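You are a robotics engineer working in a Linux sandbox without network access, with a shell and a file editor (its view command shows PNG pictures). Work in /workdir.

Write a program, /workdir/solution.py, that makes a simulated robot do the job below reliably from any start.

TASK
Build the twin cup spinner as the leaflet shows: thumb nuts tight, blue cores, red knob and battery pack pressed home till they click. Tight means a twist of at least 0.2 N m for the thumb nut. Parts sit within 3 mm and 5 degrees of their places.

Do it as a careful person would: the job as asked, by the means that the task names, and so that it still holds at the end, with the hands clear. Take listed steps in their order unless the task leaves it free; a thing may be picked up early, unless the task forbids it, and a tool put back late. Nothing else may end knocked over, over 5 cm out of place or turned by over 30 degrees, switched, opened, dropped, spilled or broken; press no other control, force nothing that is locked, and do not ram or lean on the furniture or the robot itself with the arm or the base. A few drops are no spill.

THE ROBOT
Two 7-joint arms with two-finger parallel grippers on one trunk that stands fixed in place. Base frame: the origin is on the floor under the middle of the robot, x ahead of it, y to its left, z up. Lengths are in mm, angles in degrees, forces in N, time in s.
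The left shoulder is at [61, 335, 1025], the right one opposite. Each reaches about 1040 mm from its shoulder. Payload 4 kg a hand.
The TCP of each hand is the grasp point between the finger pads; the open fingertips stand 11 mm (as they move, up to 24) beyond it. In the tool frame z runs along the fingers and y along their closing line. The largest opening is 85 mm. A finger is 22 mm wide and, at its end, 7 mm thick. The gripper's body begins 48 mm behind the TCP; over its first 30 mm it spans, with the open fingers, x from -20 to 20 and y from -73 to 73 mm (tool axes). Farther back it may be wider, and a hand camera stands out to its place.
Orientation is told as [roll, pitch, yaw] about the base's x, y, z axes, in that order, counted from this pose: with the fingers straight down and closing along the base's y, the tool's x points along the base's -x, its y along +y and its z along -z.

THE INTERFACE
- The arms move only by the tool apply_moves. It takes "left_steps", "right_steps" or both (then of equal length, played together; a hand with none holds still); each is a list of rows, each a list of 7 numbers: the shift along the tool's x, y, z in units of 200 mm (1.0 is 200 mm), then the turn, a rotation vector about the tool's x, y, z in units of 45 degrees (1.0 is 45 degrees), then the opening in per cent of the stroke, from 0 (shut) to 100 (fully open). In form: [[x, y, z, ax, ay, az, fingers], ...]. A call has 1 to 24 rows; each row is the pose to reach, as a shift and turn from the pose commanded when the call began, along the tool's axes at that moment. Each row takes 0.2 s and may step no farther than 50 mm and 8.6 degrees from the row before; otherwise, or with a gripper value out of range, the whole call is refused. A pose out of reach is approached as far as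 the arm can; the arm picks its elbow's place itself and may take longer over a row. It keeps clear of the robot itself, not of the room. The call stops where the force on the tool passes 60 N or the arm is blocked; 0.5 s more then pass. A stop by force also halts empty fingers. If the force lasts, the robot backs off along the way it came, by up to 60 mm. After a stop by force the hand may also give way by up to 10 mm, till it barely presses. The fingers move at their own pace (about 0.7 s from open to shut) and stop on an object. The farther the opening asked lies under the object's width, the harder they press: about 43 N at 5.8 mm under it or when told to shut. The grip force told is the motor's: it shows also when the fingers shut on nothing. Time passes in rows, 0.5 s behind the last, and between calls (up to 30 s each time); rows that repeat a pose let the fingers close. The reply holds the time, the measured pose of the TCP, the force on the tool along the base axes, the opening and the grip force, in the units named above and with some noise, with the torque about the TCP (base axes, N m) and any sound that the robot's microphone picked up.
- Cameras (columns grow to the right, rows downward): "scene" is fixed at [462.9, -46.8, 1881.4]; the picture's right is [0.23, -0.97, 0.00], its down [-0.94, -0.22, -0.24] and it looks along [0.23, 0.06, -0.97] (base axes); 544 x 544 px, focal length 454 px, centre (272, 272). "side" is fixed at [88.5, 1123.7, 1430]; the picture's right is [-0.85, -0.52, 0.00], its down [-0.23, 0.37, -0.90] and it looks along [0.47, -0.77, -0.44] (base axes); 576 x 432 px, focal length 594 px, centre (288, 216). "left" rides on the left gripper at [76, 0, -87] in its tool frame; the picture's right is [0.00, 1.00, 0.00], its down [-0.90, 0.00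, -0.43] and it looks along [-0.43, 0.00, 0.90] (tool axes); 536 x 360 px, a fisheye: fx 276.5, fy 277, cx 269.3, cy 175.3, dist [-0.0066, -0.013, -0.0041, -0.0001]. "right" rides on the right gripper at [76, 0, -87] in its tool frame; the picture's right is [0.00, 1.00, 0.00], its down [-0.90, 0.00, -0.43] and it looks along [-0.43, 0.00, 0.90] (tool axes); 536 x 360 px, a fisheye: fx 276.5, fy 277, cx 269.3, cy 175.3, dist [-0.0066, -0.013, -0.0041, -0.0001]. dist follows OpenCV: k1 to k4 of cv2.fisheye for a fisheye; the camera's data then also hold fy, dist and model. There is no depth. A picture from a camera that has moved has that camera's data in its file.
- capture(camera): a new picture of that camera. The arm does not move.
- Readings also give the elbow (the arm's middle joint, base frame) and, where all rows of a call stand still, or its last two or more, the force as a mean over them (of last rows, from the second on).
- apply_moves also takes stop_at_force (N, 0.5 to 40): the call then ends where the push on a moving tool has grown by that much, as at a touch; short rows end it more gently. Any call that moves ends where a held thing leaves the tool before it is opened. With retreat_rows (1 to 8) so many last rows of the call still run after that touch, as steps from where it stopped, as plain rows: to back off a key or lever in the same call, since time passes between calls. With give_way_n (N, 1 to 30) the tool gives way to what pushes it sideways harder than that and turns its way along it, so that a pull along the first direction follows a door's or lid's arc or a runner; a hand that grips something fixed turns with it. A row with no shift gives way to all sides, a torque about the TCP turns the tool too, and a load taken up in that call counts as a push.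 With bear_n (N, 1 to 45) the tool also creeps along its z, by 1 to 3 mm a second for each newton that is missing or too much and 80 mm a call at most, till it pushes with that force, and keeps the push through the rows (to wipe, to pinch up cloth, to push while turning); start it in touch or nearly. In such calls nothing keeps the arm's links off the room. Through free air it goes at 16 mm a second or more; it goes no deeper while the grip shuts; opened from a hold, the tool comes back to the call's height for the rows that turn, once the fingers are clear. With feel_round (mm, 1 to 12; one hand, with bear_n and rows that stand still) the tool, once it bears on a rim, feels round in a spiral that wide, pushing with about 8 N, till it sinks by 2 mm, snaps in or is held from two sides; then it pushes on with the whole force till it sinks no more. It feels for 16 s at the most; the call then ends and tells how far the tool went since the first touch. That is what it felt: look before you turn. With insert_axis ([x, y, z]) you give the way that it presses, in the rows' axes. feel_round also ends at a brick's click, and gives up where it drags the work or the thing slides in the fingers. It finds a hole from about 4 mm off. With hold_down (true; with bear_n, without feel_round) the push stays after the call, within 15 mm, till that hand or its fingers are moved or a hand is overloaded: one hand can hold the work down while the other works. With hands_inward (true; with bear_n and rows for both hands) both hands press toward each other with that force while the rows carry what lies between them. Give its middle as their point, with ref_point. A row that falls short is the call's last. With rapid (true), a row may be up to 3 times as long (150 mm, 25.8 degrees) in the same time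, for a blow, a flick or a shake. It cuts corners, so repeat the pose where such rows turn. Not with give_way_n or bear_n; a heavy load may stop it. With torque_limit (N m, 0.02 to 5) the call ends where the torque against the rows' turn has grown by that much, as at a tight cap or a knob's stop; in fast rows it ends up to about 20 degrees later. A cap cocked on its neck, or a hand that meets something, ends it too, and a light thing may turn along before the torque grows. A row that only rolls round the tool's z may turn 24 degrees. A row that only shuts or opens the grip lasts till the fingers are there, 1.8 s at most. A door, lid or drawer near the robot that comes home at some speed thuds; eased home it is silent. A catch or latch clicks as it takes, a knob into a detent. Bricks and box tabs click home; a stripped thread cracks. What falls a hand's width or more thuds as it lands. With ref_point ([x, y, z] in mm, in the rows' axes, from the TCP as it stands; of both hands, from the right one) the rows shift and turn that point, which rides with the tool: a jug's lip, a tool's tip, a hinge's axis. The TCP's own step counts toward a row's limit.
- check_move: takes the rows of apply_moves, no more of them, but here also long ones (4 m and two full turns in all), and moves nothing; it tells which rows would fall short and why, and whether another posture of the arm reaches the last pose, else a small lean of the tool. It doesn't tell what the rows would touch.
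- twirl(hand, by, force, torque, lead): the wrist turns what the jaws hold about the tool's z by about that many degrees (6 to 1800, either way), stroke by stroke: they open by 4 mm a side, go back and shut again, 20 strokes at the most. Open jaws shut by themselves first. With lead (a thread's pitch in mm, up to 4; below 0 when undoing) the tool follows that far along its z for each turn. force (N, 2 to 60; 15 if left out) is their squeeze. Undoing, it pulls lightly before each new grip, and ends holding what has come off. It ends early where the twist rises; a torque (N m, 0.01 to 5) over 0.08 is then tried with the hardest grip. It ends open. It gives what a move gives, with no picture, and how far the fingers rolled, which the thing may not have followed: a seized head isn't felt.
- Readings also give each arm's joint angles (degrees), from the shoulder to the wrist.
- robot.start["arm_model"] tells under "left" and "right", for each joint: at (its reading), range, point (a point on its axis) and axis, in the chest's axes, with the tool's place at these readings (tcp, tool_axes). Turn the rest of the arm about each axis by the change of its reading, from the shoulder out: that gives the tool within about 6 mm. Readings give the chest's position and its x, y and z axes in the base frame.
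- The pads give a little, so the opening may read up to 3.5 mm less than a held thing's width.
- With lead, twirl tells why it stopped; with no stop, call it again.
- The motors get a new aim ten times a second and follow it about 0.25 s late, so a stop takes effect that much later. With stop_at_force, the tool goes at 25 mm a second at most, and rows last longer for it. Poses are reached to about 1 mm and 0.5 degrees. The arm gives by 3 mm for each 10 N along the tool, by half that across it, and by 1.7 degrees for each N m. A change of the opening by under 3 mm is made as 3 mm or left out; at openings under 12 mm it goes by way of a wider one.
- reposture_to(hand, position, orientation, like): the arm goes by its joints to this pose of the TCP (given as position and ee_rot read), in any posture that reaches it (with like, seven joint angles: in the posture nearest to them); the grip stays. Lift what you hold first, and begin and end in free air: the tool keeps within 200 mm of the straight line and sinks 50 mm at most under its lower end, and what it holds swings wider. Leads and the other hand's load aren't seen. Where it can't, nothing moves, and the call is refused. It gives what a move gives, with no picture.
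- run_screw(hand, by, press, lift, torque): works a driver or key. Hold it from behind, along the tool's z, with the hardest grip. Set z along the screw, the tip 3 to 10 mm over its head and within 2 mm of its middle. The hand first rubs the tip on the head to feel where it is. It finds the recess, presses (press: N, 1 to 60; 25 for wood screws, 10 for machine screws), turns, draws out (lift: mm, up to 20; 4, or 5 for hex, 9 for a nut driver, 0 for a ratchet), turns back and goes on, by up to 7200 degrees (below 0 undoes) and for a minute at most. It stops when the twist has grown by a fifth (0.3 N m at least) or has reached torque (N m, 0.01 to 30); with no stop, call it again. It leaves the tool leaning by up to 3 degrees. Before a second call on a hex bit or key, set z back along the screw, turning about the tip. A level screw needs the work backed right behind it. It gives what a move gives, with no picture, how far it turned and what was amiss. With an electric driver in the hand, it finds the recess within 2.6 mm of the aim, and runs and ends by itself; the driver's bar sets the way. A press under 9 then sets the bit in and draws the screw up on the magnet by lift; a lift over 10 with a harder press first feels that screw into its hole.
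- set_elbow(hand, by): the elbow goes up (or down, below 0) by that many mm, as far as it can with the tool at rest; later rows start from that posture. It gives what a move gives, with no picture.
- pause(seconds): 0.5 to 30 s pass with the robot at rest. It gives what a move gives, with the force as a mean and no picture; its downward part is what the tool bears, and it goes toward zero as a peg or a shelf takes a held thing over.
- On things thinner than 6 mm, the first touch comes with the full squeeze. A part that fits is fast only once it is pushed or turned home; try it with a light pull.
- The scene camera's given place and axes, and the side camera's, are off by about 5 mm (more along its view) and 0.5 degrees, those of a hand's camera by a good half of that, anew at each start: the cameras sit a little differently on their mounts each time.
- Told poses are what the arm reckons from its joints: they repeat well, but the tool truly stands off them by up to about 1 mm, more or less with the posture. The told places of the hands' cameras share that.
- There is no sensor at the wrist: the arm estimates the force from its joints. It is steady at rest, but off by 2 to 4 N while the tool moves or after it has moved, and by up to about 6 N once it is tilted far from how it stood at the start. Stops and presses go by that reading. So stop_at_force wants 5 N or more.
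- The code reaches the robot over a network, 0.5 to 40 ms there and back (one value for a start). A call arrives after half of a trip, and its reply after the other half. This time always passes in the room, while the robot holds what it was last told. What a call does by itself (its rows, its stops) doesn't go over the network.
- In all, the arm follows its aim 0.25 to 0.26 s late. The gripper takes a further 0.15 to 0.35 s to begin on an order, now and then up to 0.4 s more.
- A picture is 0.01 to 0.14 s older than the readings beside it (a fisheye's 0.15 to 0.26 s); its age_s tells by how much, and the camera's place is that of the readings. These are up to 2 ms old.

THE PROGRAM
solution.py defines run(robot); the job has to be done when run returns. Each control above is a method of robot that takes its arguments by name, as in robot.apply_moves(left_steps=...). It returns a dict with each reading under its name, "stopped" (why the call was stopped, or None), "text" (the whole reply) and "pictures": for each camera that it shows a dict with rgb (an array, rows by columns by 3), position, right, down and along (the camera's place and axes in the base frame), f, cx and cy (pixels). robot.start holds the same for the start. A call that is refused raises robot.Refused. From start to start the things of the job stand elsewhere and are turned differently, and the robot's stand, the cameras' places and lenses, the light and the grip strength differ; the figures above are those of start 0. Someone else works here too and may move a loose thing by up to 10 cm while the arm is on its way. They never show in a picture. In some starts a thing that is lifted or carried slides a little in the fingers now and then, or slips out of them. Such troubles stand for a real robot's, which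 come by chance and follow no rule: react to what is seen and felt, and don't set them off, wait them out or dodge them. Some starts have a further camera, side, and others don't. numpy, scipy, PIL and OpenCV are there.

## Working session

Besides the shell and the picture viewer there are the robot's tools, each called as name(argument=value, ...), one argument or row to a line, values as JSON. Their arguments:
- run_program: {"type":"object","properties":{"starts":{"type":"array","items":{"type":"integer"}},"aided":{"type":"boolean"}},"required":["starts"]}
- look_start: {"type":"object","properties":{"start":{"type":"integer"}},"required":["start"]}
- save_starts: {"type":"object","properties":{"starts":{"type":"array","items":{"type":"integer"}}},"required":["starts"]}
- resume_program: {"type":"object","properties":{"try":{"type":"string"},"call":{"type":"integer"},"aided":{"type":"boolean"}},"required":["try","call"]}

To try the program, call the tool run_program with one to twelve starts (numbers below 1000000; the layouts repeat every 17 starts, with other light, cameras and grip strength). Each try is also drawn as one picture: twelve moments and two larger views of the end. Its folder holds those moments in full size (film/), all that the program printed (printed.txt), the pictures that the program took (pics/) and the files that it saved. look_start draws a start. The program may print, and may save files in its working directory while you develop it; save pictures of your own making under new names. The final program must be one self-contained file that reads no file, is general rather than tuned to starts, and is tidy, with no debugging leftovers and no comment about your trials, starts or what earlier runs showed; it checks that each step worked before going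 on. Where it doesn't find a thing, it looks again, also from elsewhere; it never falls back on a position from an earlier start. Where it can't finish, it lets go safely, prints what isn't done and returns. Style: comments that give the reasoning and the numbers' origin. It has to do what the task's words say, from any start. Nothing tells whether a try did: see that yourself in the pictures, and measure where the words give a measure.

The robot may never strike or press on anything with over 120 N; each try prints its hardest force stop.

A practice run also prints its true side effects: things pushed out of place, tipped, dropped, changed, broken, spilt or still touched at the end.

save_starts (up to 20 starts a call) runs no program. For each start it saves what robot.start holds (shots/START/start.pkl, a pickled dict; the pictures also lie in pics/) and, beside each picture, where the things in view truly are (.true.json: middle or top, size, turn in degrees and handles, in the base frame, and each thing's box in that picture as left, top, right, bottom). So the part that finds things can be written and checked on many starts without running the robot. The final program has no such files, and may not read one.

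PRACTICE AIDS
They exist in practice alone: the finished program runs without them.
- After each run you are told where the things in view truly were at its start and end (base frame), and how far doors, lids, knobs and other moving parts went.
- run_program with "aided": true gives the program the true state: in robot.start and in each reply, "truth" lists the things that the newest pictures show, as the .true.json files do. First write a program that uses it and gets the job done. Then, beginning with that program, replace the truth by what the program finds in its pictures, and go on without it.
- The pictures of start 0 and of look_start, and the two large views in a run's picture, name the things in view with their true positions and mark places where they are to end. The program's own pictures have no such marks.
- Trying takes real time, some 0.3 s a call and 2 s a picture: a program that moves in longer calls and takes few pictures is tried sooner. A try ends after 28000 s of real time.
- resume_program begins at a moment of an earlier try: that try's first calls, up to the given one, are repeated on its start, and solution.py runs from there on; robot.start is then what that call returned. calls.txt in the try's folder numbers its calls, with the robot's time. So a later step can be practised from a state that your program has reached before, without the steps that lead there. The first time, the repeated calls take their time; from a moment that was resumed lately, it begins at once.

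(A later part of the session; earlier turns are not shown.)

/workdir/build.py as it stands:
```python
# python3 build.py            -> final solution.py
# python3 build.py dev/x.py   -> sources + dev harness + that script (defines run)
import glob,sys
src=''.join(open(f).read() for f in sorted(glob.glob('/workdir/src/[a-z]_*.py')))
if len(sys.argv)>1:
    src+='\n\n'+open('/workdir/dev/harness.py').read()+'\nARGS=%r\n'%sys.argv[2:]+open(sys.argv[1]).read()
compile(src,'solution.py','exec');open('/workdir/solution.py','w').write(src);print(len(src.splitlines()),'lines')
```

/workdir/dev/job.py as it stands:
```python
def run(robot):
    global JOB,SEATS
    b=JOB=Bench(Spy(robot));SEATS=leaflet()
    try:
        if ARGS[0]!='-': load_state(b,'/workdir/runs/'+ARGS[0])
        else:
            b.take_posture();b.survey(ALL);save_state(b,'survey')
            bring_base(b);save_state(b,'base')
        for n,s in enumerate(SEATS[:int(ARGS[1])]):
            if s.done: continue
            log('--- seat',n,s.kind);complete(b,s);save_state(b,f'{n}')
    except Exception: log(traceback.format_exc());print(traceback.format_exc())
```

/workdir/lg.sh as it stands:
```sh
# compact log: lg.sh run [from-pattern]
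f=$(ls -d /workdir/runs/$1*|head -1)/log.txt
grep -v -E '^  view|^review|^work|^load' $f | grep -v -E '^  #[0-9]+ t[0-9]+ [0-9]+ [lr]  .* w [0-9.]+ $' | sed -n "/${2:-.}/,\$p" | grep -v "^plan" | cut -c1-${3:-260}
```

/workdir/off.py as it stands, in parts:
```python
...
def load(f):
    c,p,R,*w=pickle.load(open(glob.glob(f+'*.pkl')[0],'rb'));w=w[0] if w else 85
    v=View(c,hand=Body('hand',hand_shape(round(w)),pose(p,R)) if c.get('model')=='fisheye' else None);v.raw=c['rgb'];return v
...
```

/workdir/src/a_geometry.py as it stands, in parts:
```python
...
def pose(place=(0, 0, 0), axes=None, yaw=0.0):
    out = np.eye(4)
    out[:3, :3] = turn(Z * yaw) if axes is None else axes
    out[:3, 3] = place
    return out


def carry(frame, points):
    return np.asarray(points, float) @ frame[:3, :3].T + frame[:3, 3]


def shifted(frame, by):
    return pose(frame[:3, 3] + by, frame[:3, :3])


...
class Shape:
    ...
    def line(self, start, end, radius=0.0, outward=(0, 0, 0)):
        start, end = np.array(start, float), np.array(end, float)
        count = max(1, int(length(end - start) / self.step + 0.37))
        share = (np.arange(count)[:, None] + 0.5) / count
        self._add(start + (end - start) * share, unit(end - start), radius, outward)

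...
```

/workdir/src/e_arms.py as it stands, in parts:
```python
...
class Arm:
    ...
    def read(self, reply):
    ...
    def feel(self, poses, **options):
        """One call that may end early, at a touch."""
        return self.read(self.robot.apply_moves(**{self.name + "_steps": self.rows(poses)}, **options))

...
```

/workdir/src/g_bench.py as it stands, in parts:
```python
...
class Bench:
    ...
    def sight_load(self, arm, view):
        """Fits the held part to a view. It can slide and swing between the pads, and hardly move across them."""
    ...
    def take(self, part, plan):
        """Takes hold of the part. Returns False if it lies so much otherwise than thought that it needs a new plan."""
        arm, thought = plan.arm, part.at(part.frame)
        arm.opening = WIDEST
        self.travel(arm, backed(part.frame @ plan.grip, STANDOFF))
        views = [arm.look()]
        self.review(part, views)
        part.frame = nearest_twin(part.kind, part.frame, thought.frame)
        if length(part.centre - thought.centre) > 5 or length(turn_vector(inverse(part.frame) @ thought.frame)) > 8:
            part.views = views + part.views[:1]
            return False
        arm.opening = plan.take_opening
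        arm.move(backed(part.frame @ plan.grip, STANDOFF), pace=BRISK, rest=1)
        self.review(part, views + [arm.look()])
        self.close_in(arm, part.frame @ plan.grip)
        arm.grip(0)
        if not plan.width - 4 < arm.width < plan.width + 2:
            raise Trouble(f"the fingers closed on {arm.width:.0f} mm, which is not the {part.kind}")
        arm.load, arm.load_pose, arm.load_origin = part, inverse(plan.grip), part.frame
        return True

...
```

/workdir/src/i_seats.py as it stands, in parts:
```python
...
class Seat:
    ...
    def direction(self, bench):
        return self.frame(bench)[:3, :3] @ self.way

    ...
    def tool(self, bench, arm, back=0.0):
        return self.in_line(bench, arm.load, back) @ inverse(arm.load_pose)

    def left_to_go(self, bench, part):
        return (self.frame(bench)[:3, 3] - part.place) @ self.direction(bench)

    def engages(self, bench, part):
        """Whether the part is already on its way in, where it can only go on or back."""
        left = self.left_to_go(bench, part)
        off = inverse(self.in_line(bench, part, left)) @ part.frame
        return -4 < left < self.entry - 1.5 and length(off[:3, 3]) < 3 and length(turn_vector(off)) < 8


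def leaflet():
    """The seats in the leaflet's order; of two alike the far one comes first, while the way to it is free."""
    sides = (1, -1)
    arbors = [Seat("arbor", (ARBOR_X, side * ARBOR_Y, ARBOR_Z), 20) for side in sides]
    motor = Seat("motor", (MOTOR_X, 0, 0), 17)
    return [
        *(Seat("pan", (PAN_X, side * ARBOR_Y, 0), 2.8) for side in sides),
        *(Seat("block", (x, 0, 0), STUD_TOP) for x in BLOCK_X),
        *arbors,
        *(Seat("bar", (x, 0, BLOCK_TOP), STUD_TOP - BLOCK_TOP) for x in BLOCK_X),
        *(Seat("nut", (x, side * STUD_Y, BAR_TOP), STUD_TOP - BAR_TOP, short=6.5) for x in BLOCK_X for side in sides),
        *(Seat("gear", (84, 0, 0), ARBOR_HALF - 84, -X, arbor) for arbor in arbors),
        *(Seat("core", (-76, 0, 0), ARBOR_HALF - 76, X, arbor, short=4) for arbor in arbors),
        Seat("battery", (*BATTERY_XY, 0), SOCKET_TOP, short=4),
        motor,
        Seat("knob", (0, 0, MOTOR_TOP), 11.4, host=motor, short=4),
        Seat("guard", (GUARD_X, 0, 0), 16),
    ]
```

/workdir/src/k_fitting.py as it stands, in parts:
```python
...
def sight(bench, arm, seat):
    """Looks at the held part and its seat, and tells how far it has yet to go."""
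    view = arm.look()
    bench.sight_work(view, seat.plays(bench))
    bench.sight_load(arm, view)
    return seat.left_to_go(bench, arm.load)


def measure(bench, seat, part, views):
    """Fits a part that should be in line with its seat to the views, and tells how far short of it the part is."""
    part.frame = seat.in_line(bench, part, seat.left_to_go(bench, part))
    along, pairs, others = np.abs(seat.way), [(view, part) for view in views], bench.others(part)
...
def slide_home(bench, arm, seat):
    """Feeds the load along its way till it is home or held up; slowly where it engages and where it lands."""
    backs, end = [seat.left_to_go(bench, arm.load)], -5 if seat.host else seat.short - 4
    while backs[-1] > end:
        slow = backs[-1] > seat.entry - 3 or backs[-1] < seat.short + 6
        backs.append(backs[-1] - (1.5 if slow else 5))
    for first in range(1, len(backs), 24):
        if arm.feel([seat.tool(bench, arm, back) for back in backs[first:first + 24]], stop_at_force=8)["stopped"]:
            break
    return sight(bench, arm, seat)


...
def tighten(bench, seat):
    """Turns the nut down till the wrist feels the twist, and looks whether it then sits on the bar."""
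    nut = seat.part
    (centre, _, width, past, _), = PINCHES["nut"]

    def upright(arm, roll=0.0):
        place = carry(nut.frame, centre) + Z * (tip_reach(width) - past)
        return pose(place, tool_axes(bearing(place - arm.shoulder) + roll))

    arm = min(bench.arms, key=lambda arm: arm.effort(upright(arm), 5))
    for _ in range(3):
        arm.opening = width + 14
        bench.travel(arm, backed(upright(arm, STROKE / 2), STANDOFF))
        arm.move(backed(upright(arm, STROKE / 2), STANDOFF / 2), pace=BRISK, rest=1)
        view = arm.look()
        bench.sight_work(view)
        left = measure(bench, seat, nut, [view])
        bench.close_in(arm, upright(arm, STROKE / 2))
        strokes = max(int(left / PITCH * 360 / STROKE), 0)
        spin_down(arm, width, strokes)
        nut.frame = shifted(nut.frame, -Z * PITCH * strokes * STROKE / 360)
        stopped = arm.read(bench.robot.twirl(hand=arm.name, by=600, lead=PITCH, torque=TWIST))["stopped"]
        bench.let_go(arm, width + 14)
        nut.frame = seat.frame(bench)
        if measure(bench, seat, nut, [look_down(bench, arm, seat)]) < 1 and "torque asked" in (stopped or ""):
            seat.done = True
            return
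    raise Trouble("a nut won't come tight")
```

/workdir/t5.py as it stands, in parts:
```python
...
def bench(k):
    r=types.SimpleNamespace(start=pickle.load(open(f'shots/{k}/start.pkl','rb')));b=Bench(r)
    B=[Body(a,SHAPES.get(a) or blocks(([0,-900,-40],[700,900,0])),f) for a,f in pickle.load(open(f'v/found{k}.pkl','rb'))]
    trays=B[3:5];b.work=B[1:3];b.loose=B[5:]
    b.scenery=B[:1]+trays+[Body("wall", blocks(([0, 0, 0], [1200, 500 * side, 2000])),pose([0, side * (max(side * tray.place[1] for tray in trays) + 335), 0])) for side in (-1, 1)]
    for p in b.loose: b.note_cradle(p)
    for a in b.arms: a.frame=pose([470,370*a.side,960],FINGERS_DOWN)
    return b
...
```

resume_program(
  try="016_start0",
  call=248,
)

```text
start 0: the program ran to its end; ended at 524 s after 44 calls; force stops 0; side effects: none; picture: runs/020_start0/film.png
truly, at the start (base frame, mm): spinner base middle [718.0, 40.0, 790.0], turned -89.0 degrees; pink drip pan middle [645.0, 444.0, 757.0], turned -92.0 degrees; bearing block middle [752.0, -177.0, 778.0], turned -90.0 degrees; clamp bar middle [752.0, -277.0, 762.0], turned -90.0 degrees; white arbor middle [798.0, 374.0, 771.0], turned -111.0 degrees; yellow gear middle [617.0, -184.0, 796.0], turned 92.0 degrees; pink drip pan middle [641.0, 314.0, 757.0], turned -92.0 degrees; bearing block middle [752.0, -227.0, 778.0], turned -90.0 degrees; clamp bar middle [752.0, -324.0, 762.0], turned -90.0 degrees; white arbor middle [853.0, 372.0, 771.0], turned -111.0 degrees; yellow gear middle [617.0, -249.0, 796.0], turned 92.0 degrees; spinner motor middle [617.0, -361.0, 791.0], turned -90.0 degrees; gear guard middle [754.0, -382.0, 801.0], turned -90.0 degrees; blue cup core middle [725.0, 437.0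, 792.0], turned 114.0 degrees; blue cup core middle [721.0, 317.0, 792.0], turned 112.0 degrees; thumb nut middle [581.0, 471.0, 755.0], turned -92.0 degrees
truly, at the end (base frame, mm): spinner base middle [601.0, 29.0, 790.0], turned -91.0 degrees; pink drip pan middle [558.0, 134.0, 765.0], turned -91.0 degrees; bearing block middle [602.0, 64.0, 786.0], turned -91.0 degrees; clamp bar middle [601.0, 64.0, 820.0], turned -91.0 degrees; white arbor middle [556.0, 53.0, 808.0], turned -1.0 degrees; yellow gear middle [617.0, -184.0, 796.0], turned 98.0 degrees; pink drip pan middle [648.0, 132.0, 765.0], turned -91.0 degrees; bearing block middle [600.0, -16.0, 786.0], turned -91.0 degrees; clamp bar middle [601.0, -15.0, 820.0], turned -91.0 degrees; white arbor middle [646.0, 52.0, 808.0], turned -1.0 degrees; yellow gear middle [617.0, -249.0, 796.0], turned 98.0 degrees; spinner motor middle [617.0, -361.0, 791.0], turned -90.0 degrees; gear guard middle [781.0, -467.0, 793.0], turned -90.0 degrees; blue cup core middle [725.0, 437.0, 792.0], turned 178.0 degrees; blue cup core middle [721.0, 317.0, 792.0], turned 178.0 degrees; thumb nut middle [581.0, 471.0, 755.0], turned -92.0 degrees
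```

```bash
cd /workdir && grep -v -E '^  view|^plan' runs/020_start0/log.txt | cut -c1-260
```

```text
--- seat 8 nut
  #249 t386 5 r  469.9 -369.9 960.8 | 0.1 0.1 179.9 F -1.1 0.0 -0.3 w 85.1 
  #250 t388 6 l  633.3 308.9 878.7 | 0.0 0.2 168.2 F -0.5 1.7 -0.5 w 85.1 
review nut [632.43 309.99 748.12] y-81.7 t0.0 moved [-0.1  -0.36  0.01] [-0.  0.  0.] 0.70/83 0.1s
  #252 t390 6 l  631.5 310.1 811.9 | 0.2 -0.2 168.1 F -0.2 0.2 -1.9 w 39.5 
review nut [632.84 309.82 748.14] y-81.7 t0.0 moved [0.22 0.37 0.02] [-0.  0.  0.] 0.77/88 0.0s
  #254 t392 6 l {'stop_at_force': 10} 633.2 310.0 777.5 | 0.0 0.2 168.6 F 0.8 1.5 -0.5 w 39.5 
  #255 t393 1 l  633.5 309.8 778.0 | 0.0 0.2 168.6 F 0.8 1.5 0.6 w 25.5 
  #256 t395 4 l  633.2 310.2 793.1 | 0.0 0.2 168.6 F 0.5 0.1 -1.5 w 25.5 
  #257 t396 5 l  633.6 310.3 896.5 | 0.0 0.2 168.6 F 0.0 2.7 -1.9 w 25.5 
  #258 t398 7 l  678.3 62.7 896.5 | 0.0 -0.2 149.0 F 1.0 0.0 0.7 w 25.5 
  #259 t399 2 l  677.7 62.9 885.9 | 0.0 -0.2 149.1 F 2.8 1.0 -0.1 w 25.5 
work [601.    29.14 755.72] y-90.9 t0.2 moved [ 0.16 -0.29 -0.58] [-0.04 -0.15  0.08] 0.74/973 0.4s
load nut moved (tool axes) [-0.45  0.04 -0.53] [ 0.01 -0.25 -0.  ] 0.79/64 0.1s
sight nut left 33.07 [ 0.11 -0.4   0.  ] [-0.41  0.31  0.  ]
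  #261 t401 2 l  678.0 63.3 877.0 | 0.0 0.4 149.1 F 0.0 1.0 -0.6 w 25.5 
work [601.05  28.99 755.66] y-90.9 t0.1 moved [ 0.15  0.05 -0.06] [0.04 0.06 0.  ] 0.74/963 0.4s
load nut moved (tool axes) [0.13 0.13 0.14] [-0.01 -0.14 -0.  ] 0.79/64 0.1s
sight nut left 24.00 [-0.33  0.16 -0.  ] [-0.01  0.09 -0.  ]
  #263 t402 2 l  678.1 62.9 872.1 | 0.0 0.5 149.1 F 0.8 0.5 0.8 w 25.5 
  #264 t406 12 l {'stop_at_force': 8} 678.2 62.7 860.4 | 0.1 0.7 149.1 F 1.4 2.6 1.4 w 25.5 stopped in row 12 (left hand): FORCE; 
work [601.24  28.95 755.98] y-90.9 t0.1 moved [0.04 0.19 0.32] [ 0.03  0.01 -0.03] 0.73/973 0.5s
load nut moved (tool axes) [ 0.41 -0.16  0.02] [ 0.01 -0.29 -0.  ] 0.77/64 0.1s
sight nut left 7.02 [0.21 0.86 0.  ] [-0.06 -0.02 -0.  ]
  #266 t408 1 l  677.5 62.9 860.6 | 0.5 0.3 149.1 F 1.2 2.4 0.8 w 33.4 
  #267 t409 4 l  677.2 63.1 895.7 | 0.5 0.4 149.1 F 2.0 0.5 -1.4 w 33.4 
  #268 t411 3 l  677.2 63.1 895.6 | 0.5 0.4 149.1 F 2.0 0.5 -1.2 w 85.1 
work [601.15  28.95 755.93] y-90.9 t0.1 moved [-0.   -0.09 -0.05] [-0.07 -0.05  0.04] 0.75/1171 0.5s
measure nut left 6.38 [0.09 0.27 0.  ] [-0.09  0.04 -0.  ] 0.75/88
  #270 t416 20 l  677.9 63.4 892.9 | 0.0 0.0 -63.8 F 1.1 2.1 0.3 w 39.1 
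  #271 t417 3 l  678.5 62.3 875.5 | 0.0 0.0 -63.9 F 2.1 0.8 0.7 w 39.1 
work [601.29  29.55 755.83] y-91.0 t0.0 moved [-0.6   0.13 -0.1 ] [ 0.04  0.15 -0.13] 0.77/1144 0.4s
measure nut left 6.07 [-0.27 -0.02  0.  ] [-0.03 -0.03  0.  ] 0.81/89
  #273 t419 3 l {'stop_at_force': 10} 677.5 63.1 856.7 | -0.1 0.0 -63.9 F 0.9 0.9 0.6 w 39.1 
  #274 t425 14 l  677.1 62.7 857.2 | -0.2 -0.3 15.9 F -0.8 -0.1 2.1 w 25.8 
  #275 t431 14 l  677.1 63.2 856.4 | 0.2 0.0 -63.7 F 0.6 1.2 -1.9 w 35.3 
  #276 t437 14 l  676.9 63.0 855.6 | -0.2 -0.4 15.9 F -0.1 -1.2 2.7 w 25.1 
  #277 t443 14 l  677.4 64.1 855.4 | 0.2 -0.1 -63.5 F 0.4 1.1 -0.7 w 34.6 
  #278 t449 14 l  676.9 62.7 855.6 | -0.2 -0.3 15.9 F -1.6 -2.6 2.1 w 25.5 
  #279 t455 14 l  677.1 63.7 855.0 | 0.2 0.1 -63.3 F -0.4 1.2 -1.1 w 35.0 
  #280 t461 14 l  677.1 62.8 854.3 | -0.1 -0.2 15.9 F -1.2 -0.9 2.4 w 25.8 
  #281 t466 14 l  677.6 63.7 854.1 | 0.3 0.1 -63.4 F 0.4 1.7 0.7 w 33.8 
  #282 t472 14 l  677.3 62.7 853.1 | -0.1 0.0 16.1 F -0.2 -2.4 -2.2 w 25.1 
  #283 t478 14 l  677.3 63.3 853.8 | 0.3 0.1 -63.6 F 1.7 -0.1 0.7 w 34.6 
  #284 t484 14 l  677.2 62.9 852.4 | -0.1 -0.3 16.2 F 2.2 -1.5 0.6 w 25.5 
  #285 t490 14 l  677.5 63.6 852.9 | 0.3 -0.1 -63.5 F 1.5 0.8 -0.4 w 35.0 
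  #286 t496 14 l  676.9 62.7 851.7 | -0.2 -0.2 15.9 F -1.2 -1.1 1.6 w 25.8 
  #287 t501 14 l  677.3 63.4 851.8 | 0.3 0.2 -63.6 F 0.3 0.6 -0.5 w 33.8 
  #288 t520 twirl l {'hand': 'left', 'by': 600, 'lead': 1.0, 'torque': 0.35} 677.4 62.9 851.3 | -0.2 0.1 127.9 F 1.0 0.3 0.5 w 38.0 the twist at the wrist rose to the torque asked for
     >> ['fingers rolled: 215.0', 'strokes: 3']
  #289 t521 1 l  677.4 62.9 851.3 | -0.2 0.1 127.9 F 1.0 0.4 0.5 w 38.0 
  #290 t522 4 l  677.0 63.0 887.2 | -0.2 0.2 127.9 F -0.3 3.0 0.5 w 38.0 
  #291 t524 3 l  677.4 63.0 889.0 | -0.2 0.2 127.8 F 1.1 1.2 0.5 w 85.1 
work [600.77  28.96 756.14] y-90.9 t0.2 moved [ 0.6  -0.51  0.32] [-0.09 -0.16  0.1 ] 0.72/1216 0.5s
measure nut left 0.66 [0.28 0.16 0.  ] [-0.07  0.08 -0.  ] 0.71/90
=== STATE 8 call 292 t 524 real 305
```

```bash
cd /workdir && sed -i 's/seat)\]) < 1 and "torque asked"/seat)]) < 1.6 and "torque asked"/' src/k_fitting.py && python3 build.py dev/job.py 020_start0/state_8.pkl 30
```

```text
2122 lines
```

resume_program(
  try="020_start0",
  call=292,
)

```text
start 0: the program ran to its end; ended at 603 s after 38 calls; force stops 0; side effects: tt nut2 is still touched; picture: runs/021_start0/film.png
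truly, at the start (base frame, mm): spinner base middle [718.0, 40.0, 790.0], turned -89.0 degrees; pink drip pan middle [645.0, 444.0, 757.0], turned -92.0 degrees; bearing block middle [752.0, -177.0, 778.0], turned -90.0 degrees; clamp bar middle [752.0, -277.0, 762.0], turned -90.0 degrees; white arbor middle [798.0, 374.0, 771.0], turned -111.0 degrees; yellow gear middle [617.0, -184.0, 796.0], turned 92.0 degrees; pink drip pan middle [641.0, 314.0, 757.0], turned -92.0 degrees; bearing block middle [752.0, -227.0, 778.0], turned -90.0 degrees; clamp bar middle [752.0, -324.0, 762.0], turned -90.0 degrees; white arbor middle [853.0, 372.0, 771.0], turned -111.0 degrees; yellow gear middle [617.0, -249.0, 796.0], turned 92.0 degrees; spinner motor middle [617.0, -361.0, 791.0], turned -90.0 degrees; gear guard middle [754.0, -382.0, 801.0], turned -90.0 degrees; blue cup core middle [725.0, 437.0, 792.0], turned 114.0 degrees; blue cup core middle [721.0, 317.0, 792.0], turned 112.0 degrees; thumb nut middle [581.0, 471.0, 755.0], turned -92.0 degrees
truly, at the end (base frame, mm): spinner base middle [600.0, 30.0, 790.0], turned -91.0 degrees; pink drip pan middle [558.0, 135.0, 765.0], turned -91.0 degrees; bearing block middle [601.0, 65.0, 786.0], turned -91.0 degrees; clamp bar middle [600.0, 65.0, 820.0], turned -91.0 degrees; white arbor middle [555.0, 54.0, 808.0], turned -1.0 degrees; yellow gear middle [617.0, -184.0, 796.0], turned 98.0 degrees; pink drip pan middle [648.0, 133.0, 765.0], turned -91.0 degrees; bearing block middle [599.0, -15.0, 786.0], turned -91.0 degrees; clamp bar middle [600.0, -14.0, 820.0], turned -91.0 degrees; white arbor middle [645.0, 53.0, 808.0], turned -1.0 degrees; yellow gear middle [617.0, -249.0, 796.0], turned 98.0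 degrees; spinner motor middle [617.0, -361.0, 791.0], turned -90.0 degrees; gear guard middle [781.0, -467.0, 793.0], turned -90.0 degrees; blue cup core middle [725.0, 437.0, 792.0], turned 178.0 degrees; blue cup core middle [721.0, 317.0, 792.0], turned 178.0 degrees; thumb nut middle [581.0, 471.0, 755.0], turned -92.0 degrees
Traceback (most recent call last):
  File "solution.py", line 2121, in run
    log('--- seat',n,s.kind);complete(b,s);save_state(b,f'{n}')
                             ~~~~~~~~^^^^^
  File "solution.py", line 2021, in complete
    fit_part(bench, seat)
    ~~~~~~~~^^^^^^^^^^^^^
  File "solution.py", line 1956, in fit_part
    insert(bench, arm, seat)
    ~~~~~~^^^^^^^^^^^^^^^^^^
  File "solution.py", line 1915, in insert
    raise Trouble(f"the {seat.kind} is held up {left:.1f} mm short")
<run_path>.Trouble: the nut is held up 8.2 mm short
```

```bash
cd /workdir && sh lg.sh 021
```

```text
--- seat 9 nut
  #297 t536 6 l {'stop_at_force': 10} 581.7 364.0 776.7 | -0.2 0.0 151.4 F -0.3 1.0 -0.8 w 39.5 
sight nut left 33.63 [ 1.16 -0.65  0.  ] [ 0.27  0.36 -0.  ]
sight nut left 24.45 [-0.07  0.18  0.  ] [ 0.63 -0.06 -0.  ]
  #307 t549 11 l {'stop_at_force': 8} 525.8 65.5 860.3 | 0.1 0.7 119.0 F -1.4 0.9 6.7 w 25.1 
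sight nut left 8.03 [ 0.39 -1.41  0.  ] [ 0.47  0.3  -0.  ]
  #309 t551 6 l {'stop_at_force': 12} 525.8 65.5 860.0 | 0.2 0.5 119.1 F 1.8 0.4 -0.5 w 25.1 stopped in row 4 (left hand): FORCE; 
  #310 t553 4 l {'stop_at_force': 8} 525.5 65.8 860.0 | -0.1 1.7 118.9 F 0.9 -0.1 0.6 w 25.1 stopped in row 4 (left hand): FORCE; 
sight nut left 8.24 [ 0.51 -1.67  0.  ] [ 0.03 -0.07 -0.  ]
  #312 t562 1 l {'bear_n': 9, 'feel_round': 3, 'insert_axis': [-0.02731928125916273, 0.0014824144484411428, 0.9996256595940737]} 525.6 65.7 859.8 | 0.3 0.8 119.2 F 0.3 0.4 -0.3 w 25.1 stopped in row 1 (left hand): it sank and bears again, or is held from two s
     >> ['the left tool went since the first touch: [0.4, -0.3, -0.3]']
sight nut left 8.08 [ 0.44 -1.37  0.  ] [ 0.8   0.62 -0.  ]
  #314 t563 4 l {'stop_at_force': 8} 525.2 66.0 859.8 | 0.0 2.1 119.0 F -0.2 -1.1 -0.6 w 25.1 stopped in row 4 (left hand): FORCE; 
sight nut left 8.26 [ 0.47 -1.72  0.  ] [-0.06 -0.    0.  ]
  #316 t565 6 l {'stop_at_force': 12} 525.1 66.2 859.6 | -0.1 2.1 119.1 F 1.8 -0.7 -0.8 w 25.1 stopped in row 3 (left hand): FORCE; 
  #317 t567 4 l {'stop_at_force': 8} 525.0 66.3 859.6 | -0.1 2.4 118.9 F 1.8 -1.5 -0.7 w 25.1 stopped in row 4 (left hand): FORCE; 
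sight nut left 8.35 [ 0.49 -1.74  0.  ] [ 0.19 -0.06 -0.  ]
  #319 t575 1 l {'bear_n': 9, 'feel_round': 3, 'insert_axis': [-0.03909841520306955, 0.0019939235657628488, 0.9992333752419513]} 525.3 66.0 859.4 | 0.1 1.4 119.3 F -0.5 1.7 0.3 w 25.1 stopped in row 1 (left hand): it sank and bears again, or is held from two s
     >> ['the left tool went since the first touch: [0.3, -0.3, -0.2]']
sight nut left 8.33 [ 0.49 -1.48  0.  ] [ 1.03  0.48 -0.  ]
  #321 t577 4 l {'stop_at_force': 8} 525.0 66.4 859.3 | -0.1 2.7 119.2 F 1.1 -0.4 -0.4 w 25.1 stopped in row 4 (left hand): FORCE; 
sight nut left 8.33 [ 0.41 -1.6   0.  ] [ 0.17 -0.05 -0.  ]
  #323 t579 6 l {'stop_at_force': 12} 524.4 67.3 859.1 | 0.0 2.5 119.3 F -1.2 0.3 -1.0 w 25.1 stopped in row 3 (left hand): FORCE; 
  #324 t580 4 l {'stop_at_force': 8} 524.4 67.5 859.1 | 0.0 3.1 119.2 F -0.8 0.4 0.4 w 25.1 stopped in row 4 (left hand): FORCE; 
sight nut left 8.10 [ 0.57 -1.48  0.  ] [-0.11 -0.11  0.  ]
  #326 t598 1 l {'bear_n': 9, 'feel_round': 3, 'insert_axis': [-0.05107878753817573, 0.0009139992185262054, 0.9986942084887938]} 524.5 67.8 858.3 | 0.4 4.0 118.6 F 7.7 -1.3 7.6 w 25.1 
     >> ['the left tool went since the first touch: [-0.1, 0.4, -0.7]']
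sight nut left 7.82 [ 0.47 -1.31  0.  ] [-0.79  0.07 -0.  ]
  #328 t600 4 l {'stop_at_force': 8} 524.4 67.7 858.2 | -0.1 3.6 118.0 F -0.3 -0.2 -0.4 w 25.1 stopped in row 4 (left hand): FORCE; 
sight nut left 8.20 [ 0.58 -1.37 -0.  ] [-0.09 -0.18  0.  ]
  #330 t603 6 l {'stop_at_force': 12} 524.1 67.9 885.2 | -0.1 3.6 118.1 F 0.3 0.9 -1.7 w 25.1 
Traceback (most recent call last):
  File "solution.py", line 2121, in run
    log('--- seat',n,s.kind);complete(b,s);save_state(b,f'{n}')
                             ~~~~~~~~^^^^^
  File "solution.py", line 2021, in complete
    fit_part(bench, seat)
    ~~~~~~~~^^^^^^^^^^^^^
  File "solution.py", line 1956, in fit_part
    insert(bench, arm, seat)
    ~~~~~~^^^^^^^^^^^^^^^^^^
  File "solution.py", line 1915, in insert
    raise Trouble(f"the {seat.kind} is held up {left:.1f} mm short")
<run_path>.Trouble: the nut is held up 8.2 mm short
```

```bash
cd /workdir && cat > ed.py <<'EOF'
def sub(path,old,new,count=1):
    path='/workdir/'+path;s=open(path).read();assert old in s,(path,old);open(path,'w').write(s.replace(old,new,count))
EOF
python3 - <<'EOF'
from ed import sub
sub('src/g_bench.py','''        arm.load, arm.load_pose, arm.load_origin = part, inverse(plan.grip), part.frame
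''','''        # The pads centre the part between them; along them it sits as the hand came to stand.
        short = carry(inverse(arm.frame), (part.frame @ plan.grip)[:3, 3]) * [1, 0, 1]
        arm.load, arm.load_pose, arm.load_origin = part, pose(short) @ inverse(plan.grip), part.frame
''')
sub('src/k_fitting.py','''    bench.sight_load(arm, view)
    return seat.left_to_go(bench, arm.load)
''','''    bench.sight_load(arm, view)
    if seat.engages(bench, arm.load):
        # One picture leaves a part's distance in doubt, but an engaged part can only be on the seat's line.
        measure(bench, seat, arm.load, [view])
        arm.load_pose = inverse(arm.frame) @ arm.load.frame
    return seat.left_to_go(bench, arm.load)
''')
sub('src/k_fitting.py','''    for first in range(1, len(backs), 24):
        if arm.feel([seat.tool(bench, arm, back) for back in backs[first:first + 24]], stop_at_force=8)["stopped"]:
            break
''','''    start = arm.frame if seat.engages(bench, arm.load) else seat.tool(bench, arm, backs[0])
    poses = [shifted(start, (backs[0] - back) * seat.direction(bench)) for back in backs[1:]]
    while poses and not arm.feel(poses[:24], stop_at_force=8)["stopped"]:
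        poses = poses[24:]
''')
sub('src/k_fitting.py','''-5 if seat.host else seat.short - 4''','''-5 if seat.host else seat.short - 5''')
sub('src/i_seats.py','short=6.5','short=6.2')
sub('src/i_seats.py','left < self.entry - 1.5 and','left < self.entry - 2 and')
EOF
python3 build.py dev/job.py 020_start0/state_8.pkl 30
```

```text
2129 lines
```

resume_program(
  try="020_start0",
  call=292,
)

```text
start 0: the program ran to its end; ended at 1010 s after 156 calls; force stops 0; side effects: tt gear0 is still touched; picture: runs/022_start0/film.png
truly, at the start (base frame, mm): spinner base middle [718.0, 40.0, 790.0], turned -89.0 degrees; pink drip pan middle [645.0, 444.0, 757.0], turned -92.0 degrees; bearing block middle [752.0, -177.0, 778.0], turned -90.0 degrees; clamp bar middle [752.0, -277.0, 762.0], turned -90.0 degrees; white arbor middle [798.0, 374.0, 771.0], turned -111.0 degrees; yellow gear middle [617.0, -184.0, 796.0], turned 92.0 degrees; pink drip pan middle [641.0, 314.0, 757.0], turned -92.0 degrees; bearing block middle [752.0, -227.0, 778.0], turned -90.0 degrees; clamp bar middle [752.0, -324.0, 762.0], turned -90.0 degrees; white arbor middle [853.0, 372.0, 771.0], turned -111.0 degrees; yellow gear middle [617.0, -249.0, 796.0], turned 92.0 degrees; spinner motor middle [617.0, -361.0, 791.0], turned -90.0 degrees; gear guard middle [754.0, -382.0, 801.0], turned -90.0 degrees; blue cup core middle [725.0, 437.0, 792.0], turned 114.0 degrees; blue cup core middle [721.0, 317.0, 792.0], turned 112.0 degrees; thumb nut middle [581.0, 471.0, 755.0], turned -92.0 degrees
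truly, at the end (base frame, mm): spinner base middle [601.0, 30.0, 790.0], turned -91.0 degrees; pink drip pan middle [558.0, 134.0, 765.0], turned -91.0 degrees; bearing block middle [601.0, 64.0, 786.0], turned -91.0 degrees; clamp bar middle [601.0, 65.0, 820.0], turned -91.0 degrees; white arbor middle [556.0, 53.0, 808.0], turned -1.0 degrees; yellow gear middle [644.0, -44.0, 809.0], turned 3.0 degrees; pink drip pan middle [648.0, 132.0, 765.0], turned -91.0 degrees; bearing block middle [599.0, -16.0, 786.0], turned -91.0 degrees; clamp bar middle [600.0, -15.0, 820.0], turned -91.0 degrees; white arbor middle [646.0, 53.0, 808.0], turned 2.0 degrees; yellow gear middle [617.0, -249.0, 796.0], turned 85.0 degrees; spinner motor middle [617.0, -361.0, 791.0], turned -90.0 degrees; gear guard middle [781.0, -467.0, 793.0], turned -90.0 degrees; blue cup core middle [725.0, 437.0, 792.0], turned 178.0 degrees; blue cup core middle [721.0, 317.0, 792.0], turned 178.0 degrees; thumb nut middle [676.0, -17.0, 831.0], turned -155.0 degrees
Traceback (most recent call last):
  File "solution.py", line 2128, in run
    log('--- seat',n,s.kind);complete(b,s);save_state(b,f'{n}')
                             ~~~~~~~~^^^^^
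  File "solution.py", line 2028, in complete
    fit_part(bench, seat)
    ~~~~~~~~^^^^^^^^^^^^^
  File "solution.py", line 1963, in fit_part
    insert(bench, arm, seat)
    ~~~~~~^^^^^^^^^^^^^^^^^^
  File "solution.py", line 1915, in insert
    left = slide_home(bench, arm, seat)
  File "solution.py", line 1894, in slide_home
    return sight(bench, arm, seat)
  File "solution.py", line 2092, in g
    try: r=f(*a,**k)
           ~^^^^^^^^
  File "solution.py", line 1844, in sight
    bench.sight_load(arm, view)
    ~~~~~~~~~~~~~~~~^^^^^^^^^^^
  File "solution.py", line 2092, in g
    try: r=f(*a,**k)
           ~^^^^^^^^
  File "solution.py", line 1481, in sight_load
    raise Trouble(f"the {part.kind} is not seen in the hand")
<run_path>.Trouble: the gear is not seen in the hand
```

```bash
cd /workdir && sh lg.sh 022
```

```text
--- seat 9 nut
  #297 t536 6 l {'stop_at_force': 10} 582.4 363.7 777.1 | 0.0 -0.1 151.5 F 0.4 1.0 -1.5 w 39.5 
sight nut left 32.44 [-0.97 -1.08 -0.  ] [ 0.39  0.39 -0.  ]
sight nut left 25.96 [ 0.97  0.12 -0.  ] [ 0.59 -0.09 -0.  ]
  #307 t550 10 l {'stop_at_force': 8} 525.5 65.2 859.7 | -0.1 1.3 119.0 F 0.3 -2.0 1.0 w 25.1 stopped in row 10 (left hand): FORCE; 
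measure nut left 6.16 [-0.05 -0.26 -0.  ] [ 0.11  0.03 -0.  ] 0.67/61
sight nut left 6.16 [-0.05 -0.26 -0.  ] [ 0.11  0.03 -0.  ]
measure nut left 6.09 [ 0.18 -0.18  0.  ] [ 0.08  0.04 -0.  ] 0.70/89
measure nut left 7.20 [0.3  0.21 0.  ] [-0.07 -0.01  0.  ] 0.79/88
  #316 t563 3 l {'stop_at_force': 10} 525.7 67.4 859.2 | -0.1 -0.1 -69.8 F 0.7 2.3 0.3 w 39.1 
  #335 t675 twirl l {'hand': 'left', 'by': 600, 'lead': 1.0, 'torque': 0.35} 525.3 66.8 851.9 | 0.0 -0.2 -86.9 F -0.5 1.4 0.5 w 39.1 the twist at the wrist rose to the torque asked for
     >> ['fingers rolled: 15.0', 'strokes: 2']
measure nut left 0.49 [-0.09  0.14  0.  ] [-0.02 -0.03 -0.  ] 0.77/90
=== STATE 9 call 339 t 679 real 343
--- seat 10 nut
  #344 t691 6 l {'stop_at_force': 10} 580.2 467.8 778.3 | 0.0 9.9 -115.7 F 0.0 1.2 1.9 w 39.1 
sight nut left 32.87 [-0.36 -0.86  0.  ] [-0.02  0.5   0.  ]
sight nut left 23.18 [ 0.9  -0.24 -0.  ] [-0.13 -0.27  0.  ]
  #354 t708 13 l {'stop_at_force': 8} 673.0 -18.4 862.2 | 0.2 10.1 -151.1 F 0.0 1.1 2.1 w 25.5 stopped in row 13 (left hand): FORCE; 
measure nut left 6.95 [-0.09  0.1   0.  ] [-0.03 -0.01  0.  ] 0.75/68
sight nut left 6.95 [-0.09  0.1   0.  ] [-0.03 -0.01  0.  ]
measure nut left 6.51 [-0.02  0.23 -0.  ] [ 0.03 -0.01 -0.  ] 0.78/84
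measure nut left 6.56 [ 0.14 -0.09 -0.  ] [ 0.06  0.01 -0.  ] 0.76/91
  #364 t724 3 r {'stop_at_force': 10} 675.2 -14.7 858.6 | -0.1 0.0 -12.7 F 0.6 -1.5 0.3 w 39.1 
  #381 t835 twirl r {'hand': 'right', 'by': 600, 'lead': 1.0, 'torque': 0.35} 675.4 -16.4 851.7 | 0.1 0.1 -19.4 F -0.9 -0.2 -0.2 w 38.0 the twist at the wrist rose to the torque asked for
     >> ['fingers rolled: 2.0', 'strokes: 2']
measure nut left 0.41 [-0.13 -0.1   0.  ] [ 0.04 -0.02  0.  ] 0.80/90
=== STATE 10 call 385 t 838 real 677
--- seat 11 nut
  #391 t851 6 l {'stop_at_force': 10} 579.6 411.0 777.8 | 0.3 0.3 -175.3 F 1.7 1.1 -0.8 w 39.9 
sight nut left 32.76 [-1.52  1.99 -0.  ] [-0.05  0.54 -0.  ]
sight nut left 24.65 [-0.56 -0.14  0.  ] [-0.27  0.23 -0.  ]
  #401 t865 10 l {'stop_at_force': 8} 524.2 -14.5 860.2 | 0.1 1.1 138.6 F -0.2 1.7 0.7 w 25.5 stopped in row 10 (left hand): FORCE; 
measure nut left 6.58 [0.11 0.58 0.  ] [-0.06  0.1  -0.  ] 0.75/65
sight nut left 6.58 [0.11 0.58 0.  ] [-0.06  0.1  -0.  ]
measure nut left 6.10 [0.14 0.45 0.  ] [-0.07  0.06 -0.  ] 0.70/89
measure nut left 6.70 [-0.05  0.28  0.  ] [-0.06 -0.05 -0.  ] 0.74/91
  #410 t878 3 l {'stop_at_force': 10} 523.8 -13.8 857.5 | 0.1 0.1 -77.1 F 0.6 2.7 -2.3 w 39.1 
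  #427 t979 twirl l {'hand': 'left', 'by': 600, 'lead': 1.0, 'torque': 0.35} 523.8 -13.4 851.0 | 0.0 0.1 -91.6 F 2.4 1.8 -1.3 w 38.0 the twist at the wrist rose to the torque asked for
     >> ['fingers rolled: 10.0', 'strokes: 2']
measure nut left 0.53 [-0.14  0.06  0.  ] [-0.06 -0.   -0.  ] 0.76/90
=== STATE 11 call 431 t 983 real 940
--- seat 12 gear
  #437 t996 6 r {'stop_at_force': 10} 618.4 -182.2 807.0 | 0.0 9.7 -90.2 F -0.7 -0.9 -0.3 w 76.4 
sight gear left 45.57 [-0.    0.15 -1.64] [-0.   -0.37  0.21] host [-0.92 -0.21 -0.04] [-0.    0.04 -0.23]
sight gear left 35.81 [ 0.   -0.19 -0.28] [0.   0.14 0.13] host [-0.53 -0.29 -0.04] [-0.    0.   -0.26]
  #447 t1010 14 r {'stop_at_force': 8} 644.5 -42.7 819.9 | 0.1 9.8 -91.7 F -1.0 -2.9 -6.5 w 62.3 stopped in row 14 (right hand): FORCE; 
TROUBLE in sight_load the gear is not seen in the hand
TROUBLE in sight the gear is not seen in the hand
Traceback (most recent call last):
  File "solution.py", line 2128, in run
    log('--- seat',n,s.kind);complete(b,s);save_state(b,f'{n}')
                             ~~~~~~~~^^^^^
  File "solution.py", line 2028, in complete
    fit_part(bench, seat)
    ~~~~~~~~^^^^^^^^^^^^^
  File "solution.py", line 1963, in fit_part
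    insert(bench, arm, seat)
    ~~~~~~^^^^^^^^^^^^^^^^^^
  File "solution.py", line 1915, in insert
    left = slide_home(bench, arm, seat)
  File "solution.py", line 1894, in slide_home
    return sight(bench, arm, seat)
  File "solution.py", line 2092, in g
    try: r=f(*a,**k)
           ~^^^^^^^^
  File "solution.py", line 1844, in sight
    bench.sight_load(arm, view)
    ~~~~~~~~~~~~~~~~^^^^^^^^^^^
  File "solution.py", line 2092, in g
    try: r=f(*a,**k)
           ~^^^^^^^^
  File "solution.py", line 1481, in sight_load
    raise Trouble(f"the {part.kind} is not seen in the hand")
<run_path>.Trouble: the gear is not seen in the hand
```

```bash
cd /workdir && sed -n '/--- seat 12/,$p' runs/022_start0/log.txt | head -40 | cut -c1-230; ls runs/022_start0/v*.pkl | tail -5; cat sv.py
```

```text
--- seat 12 gear
plan gear right cost -0.6 w 62.5 open 76/70 at [ 7.46  0.   -5.91] | lean 10 roll 90 far 564 | lean 10 roll 89 far 637 0.7s
plan gear right cost -0.7 w 62.5 open 76/70 at [ 7.46  0.   -5.91] | lean 10 roll 90 far 572 | lean 10 roll 89 far 637 0.6s
  #432 t989 13 l  469.3 368.6 960.4 | 0.0 0.1 -179.8 F 0.1 2.5 -0.4 w 85.1 
  #433 t992 13 r  617.6 -188.4 879.4 | 0.0 10.1 -89.8 F -0.5 0.5 0.7 w 85.1 
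  view 25 right
review gear [ 618.14 -171.36  795.26] y-90.1 t0.0 moved [-0.8   0.41 -0.37] [ 0.   -0.   -0.29] 0.71/148 0.3s
  #435 t993 4 r  618.2 -188.8 842.8 | 0.0 10.1 -89.9 F 0.3 -0.7 -0.3 w 76.4 
  view 26 right
review gear [ 618.28 -171.4   795.27] y-90.1 t0.0 moved [0.03 0.14 0.01] [ 0.   -0.   -0.02] 0.59/147 0.0s
  #437 t996 6 r {'stop_at_force': 10} 618.4 -182.2 807.0 | 0.0 9.7 -90.2 F -0.7 -0.9 -0.3 w 76.4 
  #438 t997 1 r  618.1 -182.1 807.1 | -0.1 9.8 -90.2 F -1.0 -0.9 -0.3 w 62.3 
  #439 t999 4 r  618.4 -182.3 823.1 | 0.0 9.8 -90.2 F 0.3 -0.2 -1.4 w 62.3 
  #440 t1000 4 r  618.1 -182.4 910.5 | 0.0 9.8 -90.2 F -1.1 -2.1 -0.5 w 62.3 
  #441 t1001 4 r  643.9 -84.8 909.3 | 0.0 10.1 -90.8 F -0.3 -0.8 -1.1 w 62.3 
  #442 t1004 8 r  643.8 -87.0 819.1 | -0.2 10.0 -91.3 F -0.6 -1.1 -0.5 w 62.3 
  view 27 right
work [602.1   30.14 756.84] y-91.2 t0.1 moved [0.17 1.54 1.23] [ 0.11 -0.02 -0.29] 0.68/667 0.3s
load gear moved (tool axes) [-0.32  0.14 -0.11] [-0.01 -0.42 -0.01] 0.51/135 0.1s
sight gear left 45.57 [-0.    0.15 -1.64] [-0.   -0.37  0.21] host [-0.92 -0.21 -0.04] [-0.    0.04 -0.23]
  #444 t1005 2 r  643.3 -76.9 820.8 | -0.1 10.0 -91.3 F -0.6 -1.6 -1.7 w 62.3 
  view 28 right
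work [601.66  30.74 756.98] y-91.1 t0.1 moved [-0.6  -0.45  0.14] [-0.02 -0.02  0.18] 0.71/617 0.4s
load gear moved (tool axes) [0.02 0.19 0.1 ] [-0.01  0.46 -0.11] 0.46/126 0.2s
sight gear left 35.81 [ 0.   -0.19 -0.28] [0.   0.14 0.13] host [-0.53 -0.29 -0.04] [-0.    0.   -0.26]
  #446 t1007 2 r  643.5 -70.8 820.7 | -0.1 10.0 -91.3 F -0.4 -1.5 -1.1 w 62.3 
  #447 t1010 14 r {'stop_at_force': 8} 644.5 -42.7 819.9 | 0.1 9.8 -91.7 F -1.0 -2.9 -6.5 w 62.3 stopped in row 14 (right hand): FORCE; 
  view 29 right
work [602.29  30.59 755.53] y-91.2 t0.1 moved [ 0.14  0.63 -1.45] [ 0.04 -0.01 -0.14] 0.65/825 0.5s
TROUBLE in sight_load the gear is not seen in the hand
TROUBLE in sight the gear is not seen in the hand
Traceback (most recent call last):
  File "solution.py", line 2128, in run
    log('--- seat',n,s.kind);complete(b,s);save_state(b,f'{n}')
                             ~~~~~~~~^^^^^
  File "solution.py", line 2028, in complete
    fit_part(bench, seat)
    ~~~~~~~~^^^^^^^^^^^^^
  File "solution.py", line 1963, in fit_part
    insert(bench, arm, seat)
runs/022_start0/v025.pkl
runs/022_start0/v026.pkl
runs/022_start0/v027.pkl
runs/022_start0/v028.pkl
runs/022_start0/v029.pkl
# show saved views with the model drawn: sv.py rundir n1 n2 .. [-s scale] [-b x0,y0,x1,y1] [-n]
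from off import *
import sys
a=sys.argv[1:];s=2;box=None;plain=False;cols=2
if '-s' in a: i=a.index('-s');s=float(a[i+1]);del a[i:i+2]
if '-c' in a: i=a.index('-c');cols=int(a[i+1]);del a[i:i+2]
if '-b' in a: i=a.index('-b');box=list(map(int,a[i+1].split(',')));del a[i:i+2]
if '-n' in a: a.remove('-n');plain=True
def view(d,n):
    pic,p,R,w,m=pickle.load(open(glob.glob(f'/workdir/runs/{d}*/v{int(n):03d}.pkl')[0],'rb'))
    v=View(pic,m['mount'],Body('hand',hand_shape(round(w)),pose(p,R)),m['cast']);v.raw=pic['rgb']
    return v,[Body(k,SHAPES[k],f) for k,f in m['known'] if k in SHAPES]
if __name__=='__main__':
    ims=[]
    for n in a[1:]:
        v,B=view(a[0],n);ims.append(draw(v,[] if plain else B,None,s,box))
    tile(ims,min(cols,len(ims)))
```

```bash
cd /workdir && export OMP_NUM_THREADS=1 && python3 sv.py 022 26 28 29 29 -s 1.8 -c 2 && cp v/a.png v/b.png && python3 sv.py 022 28 29 -s 1.8 -c 2 -n
```

```text
(no output)
```

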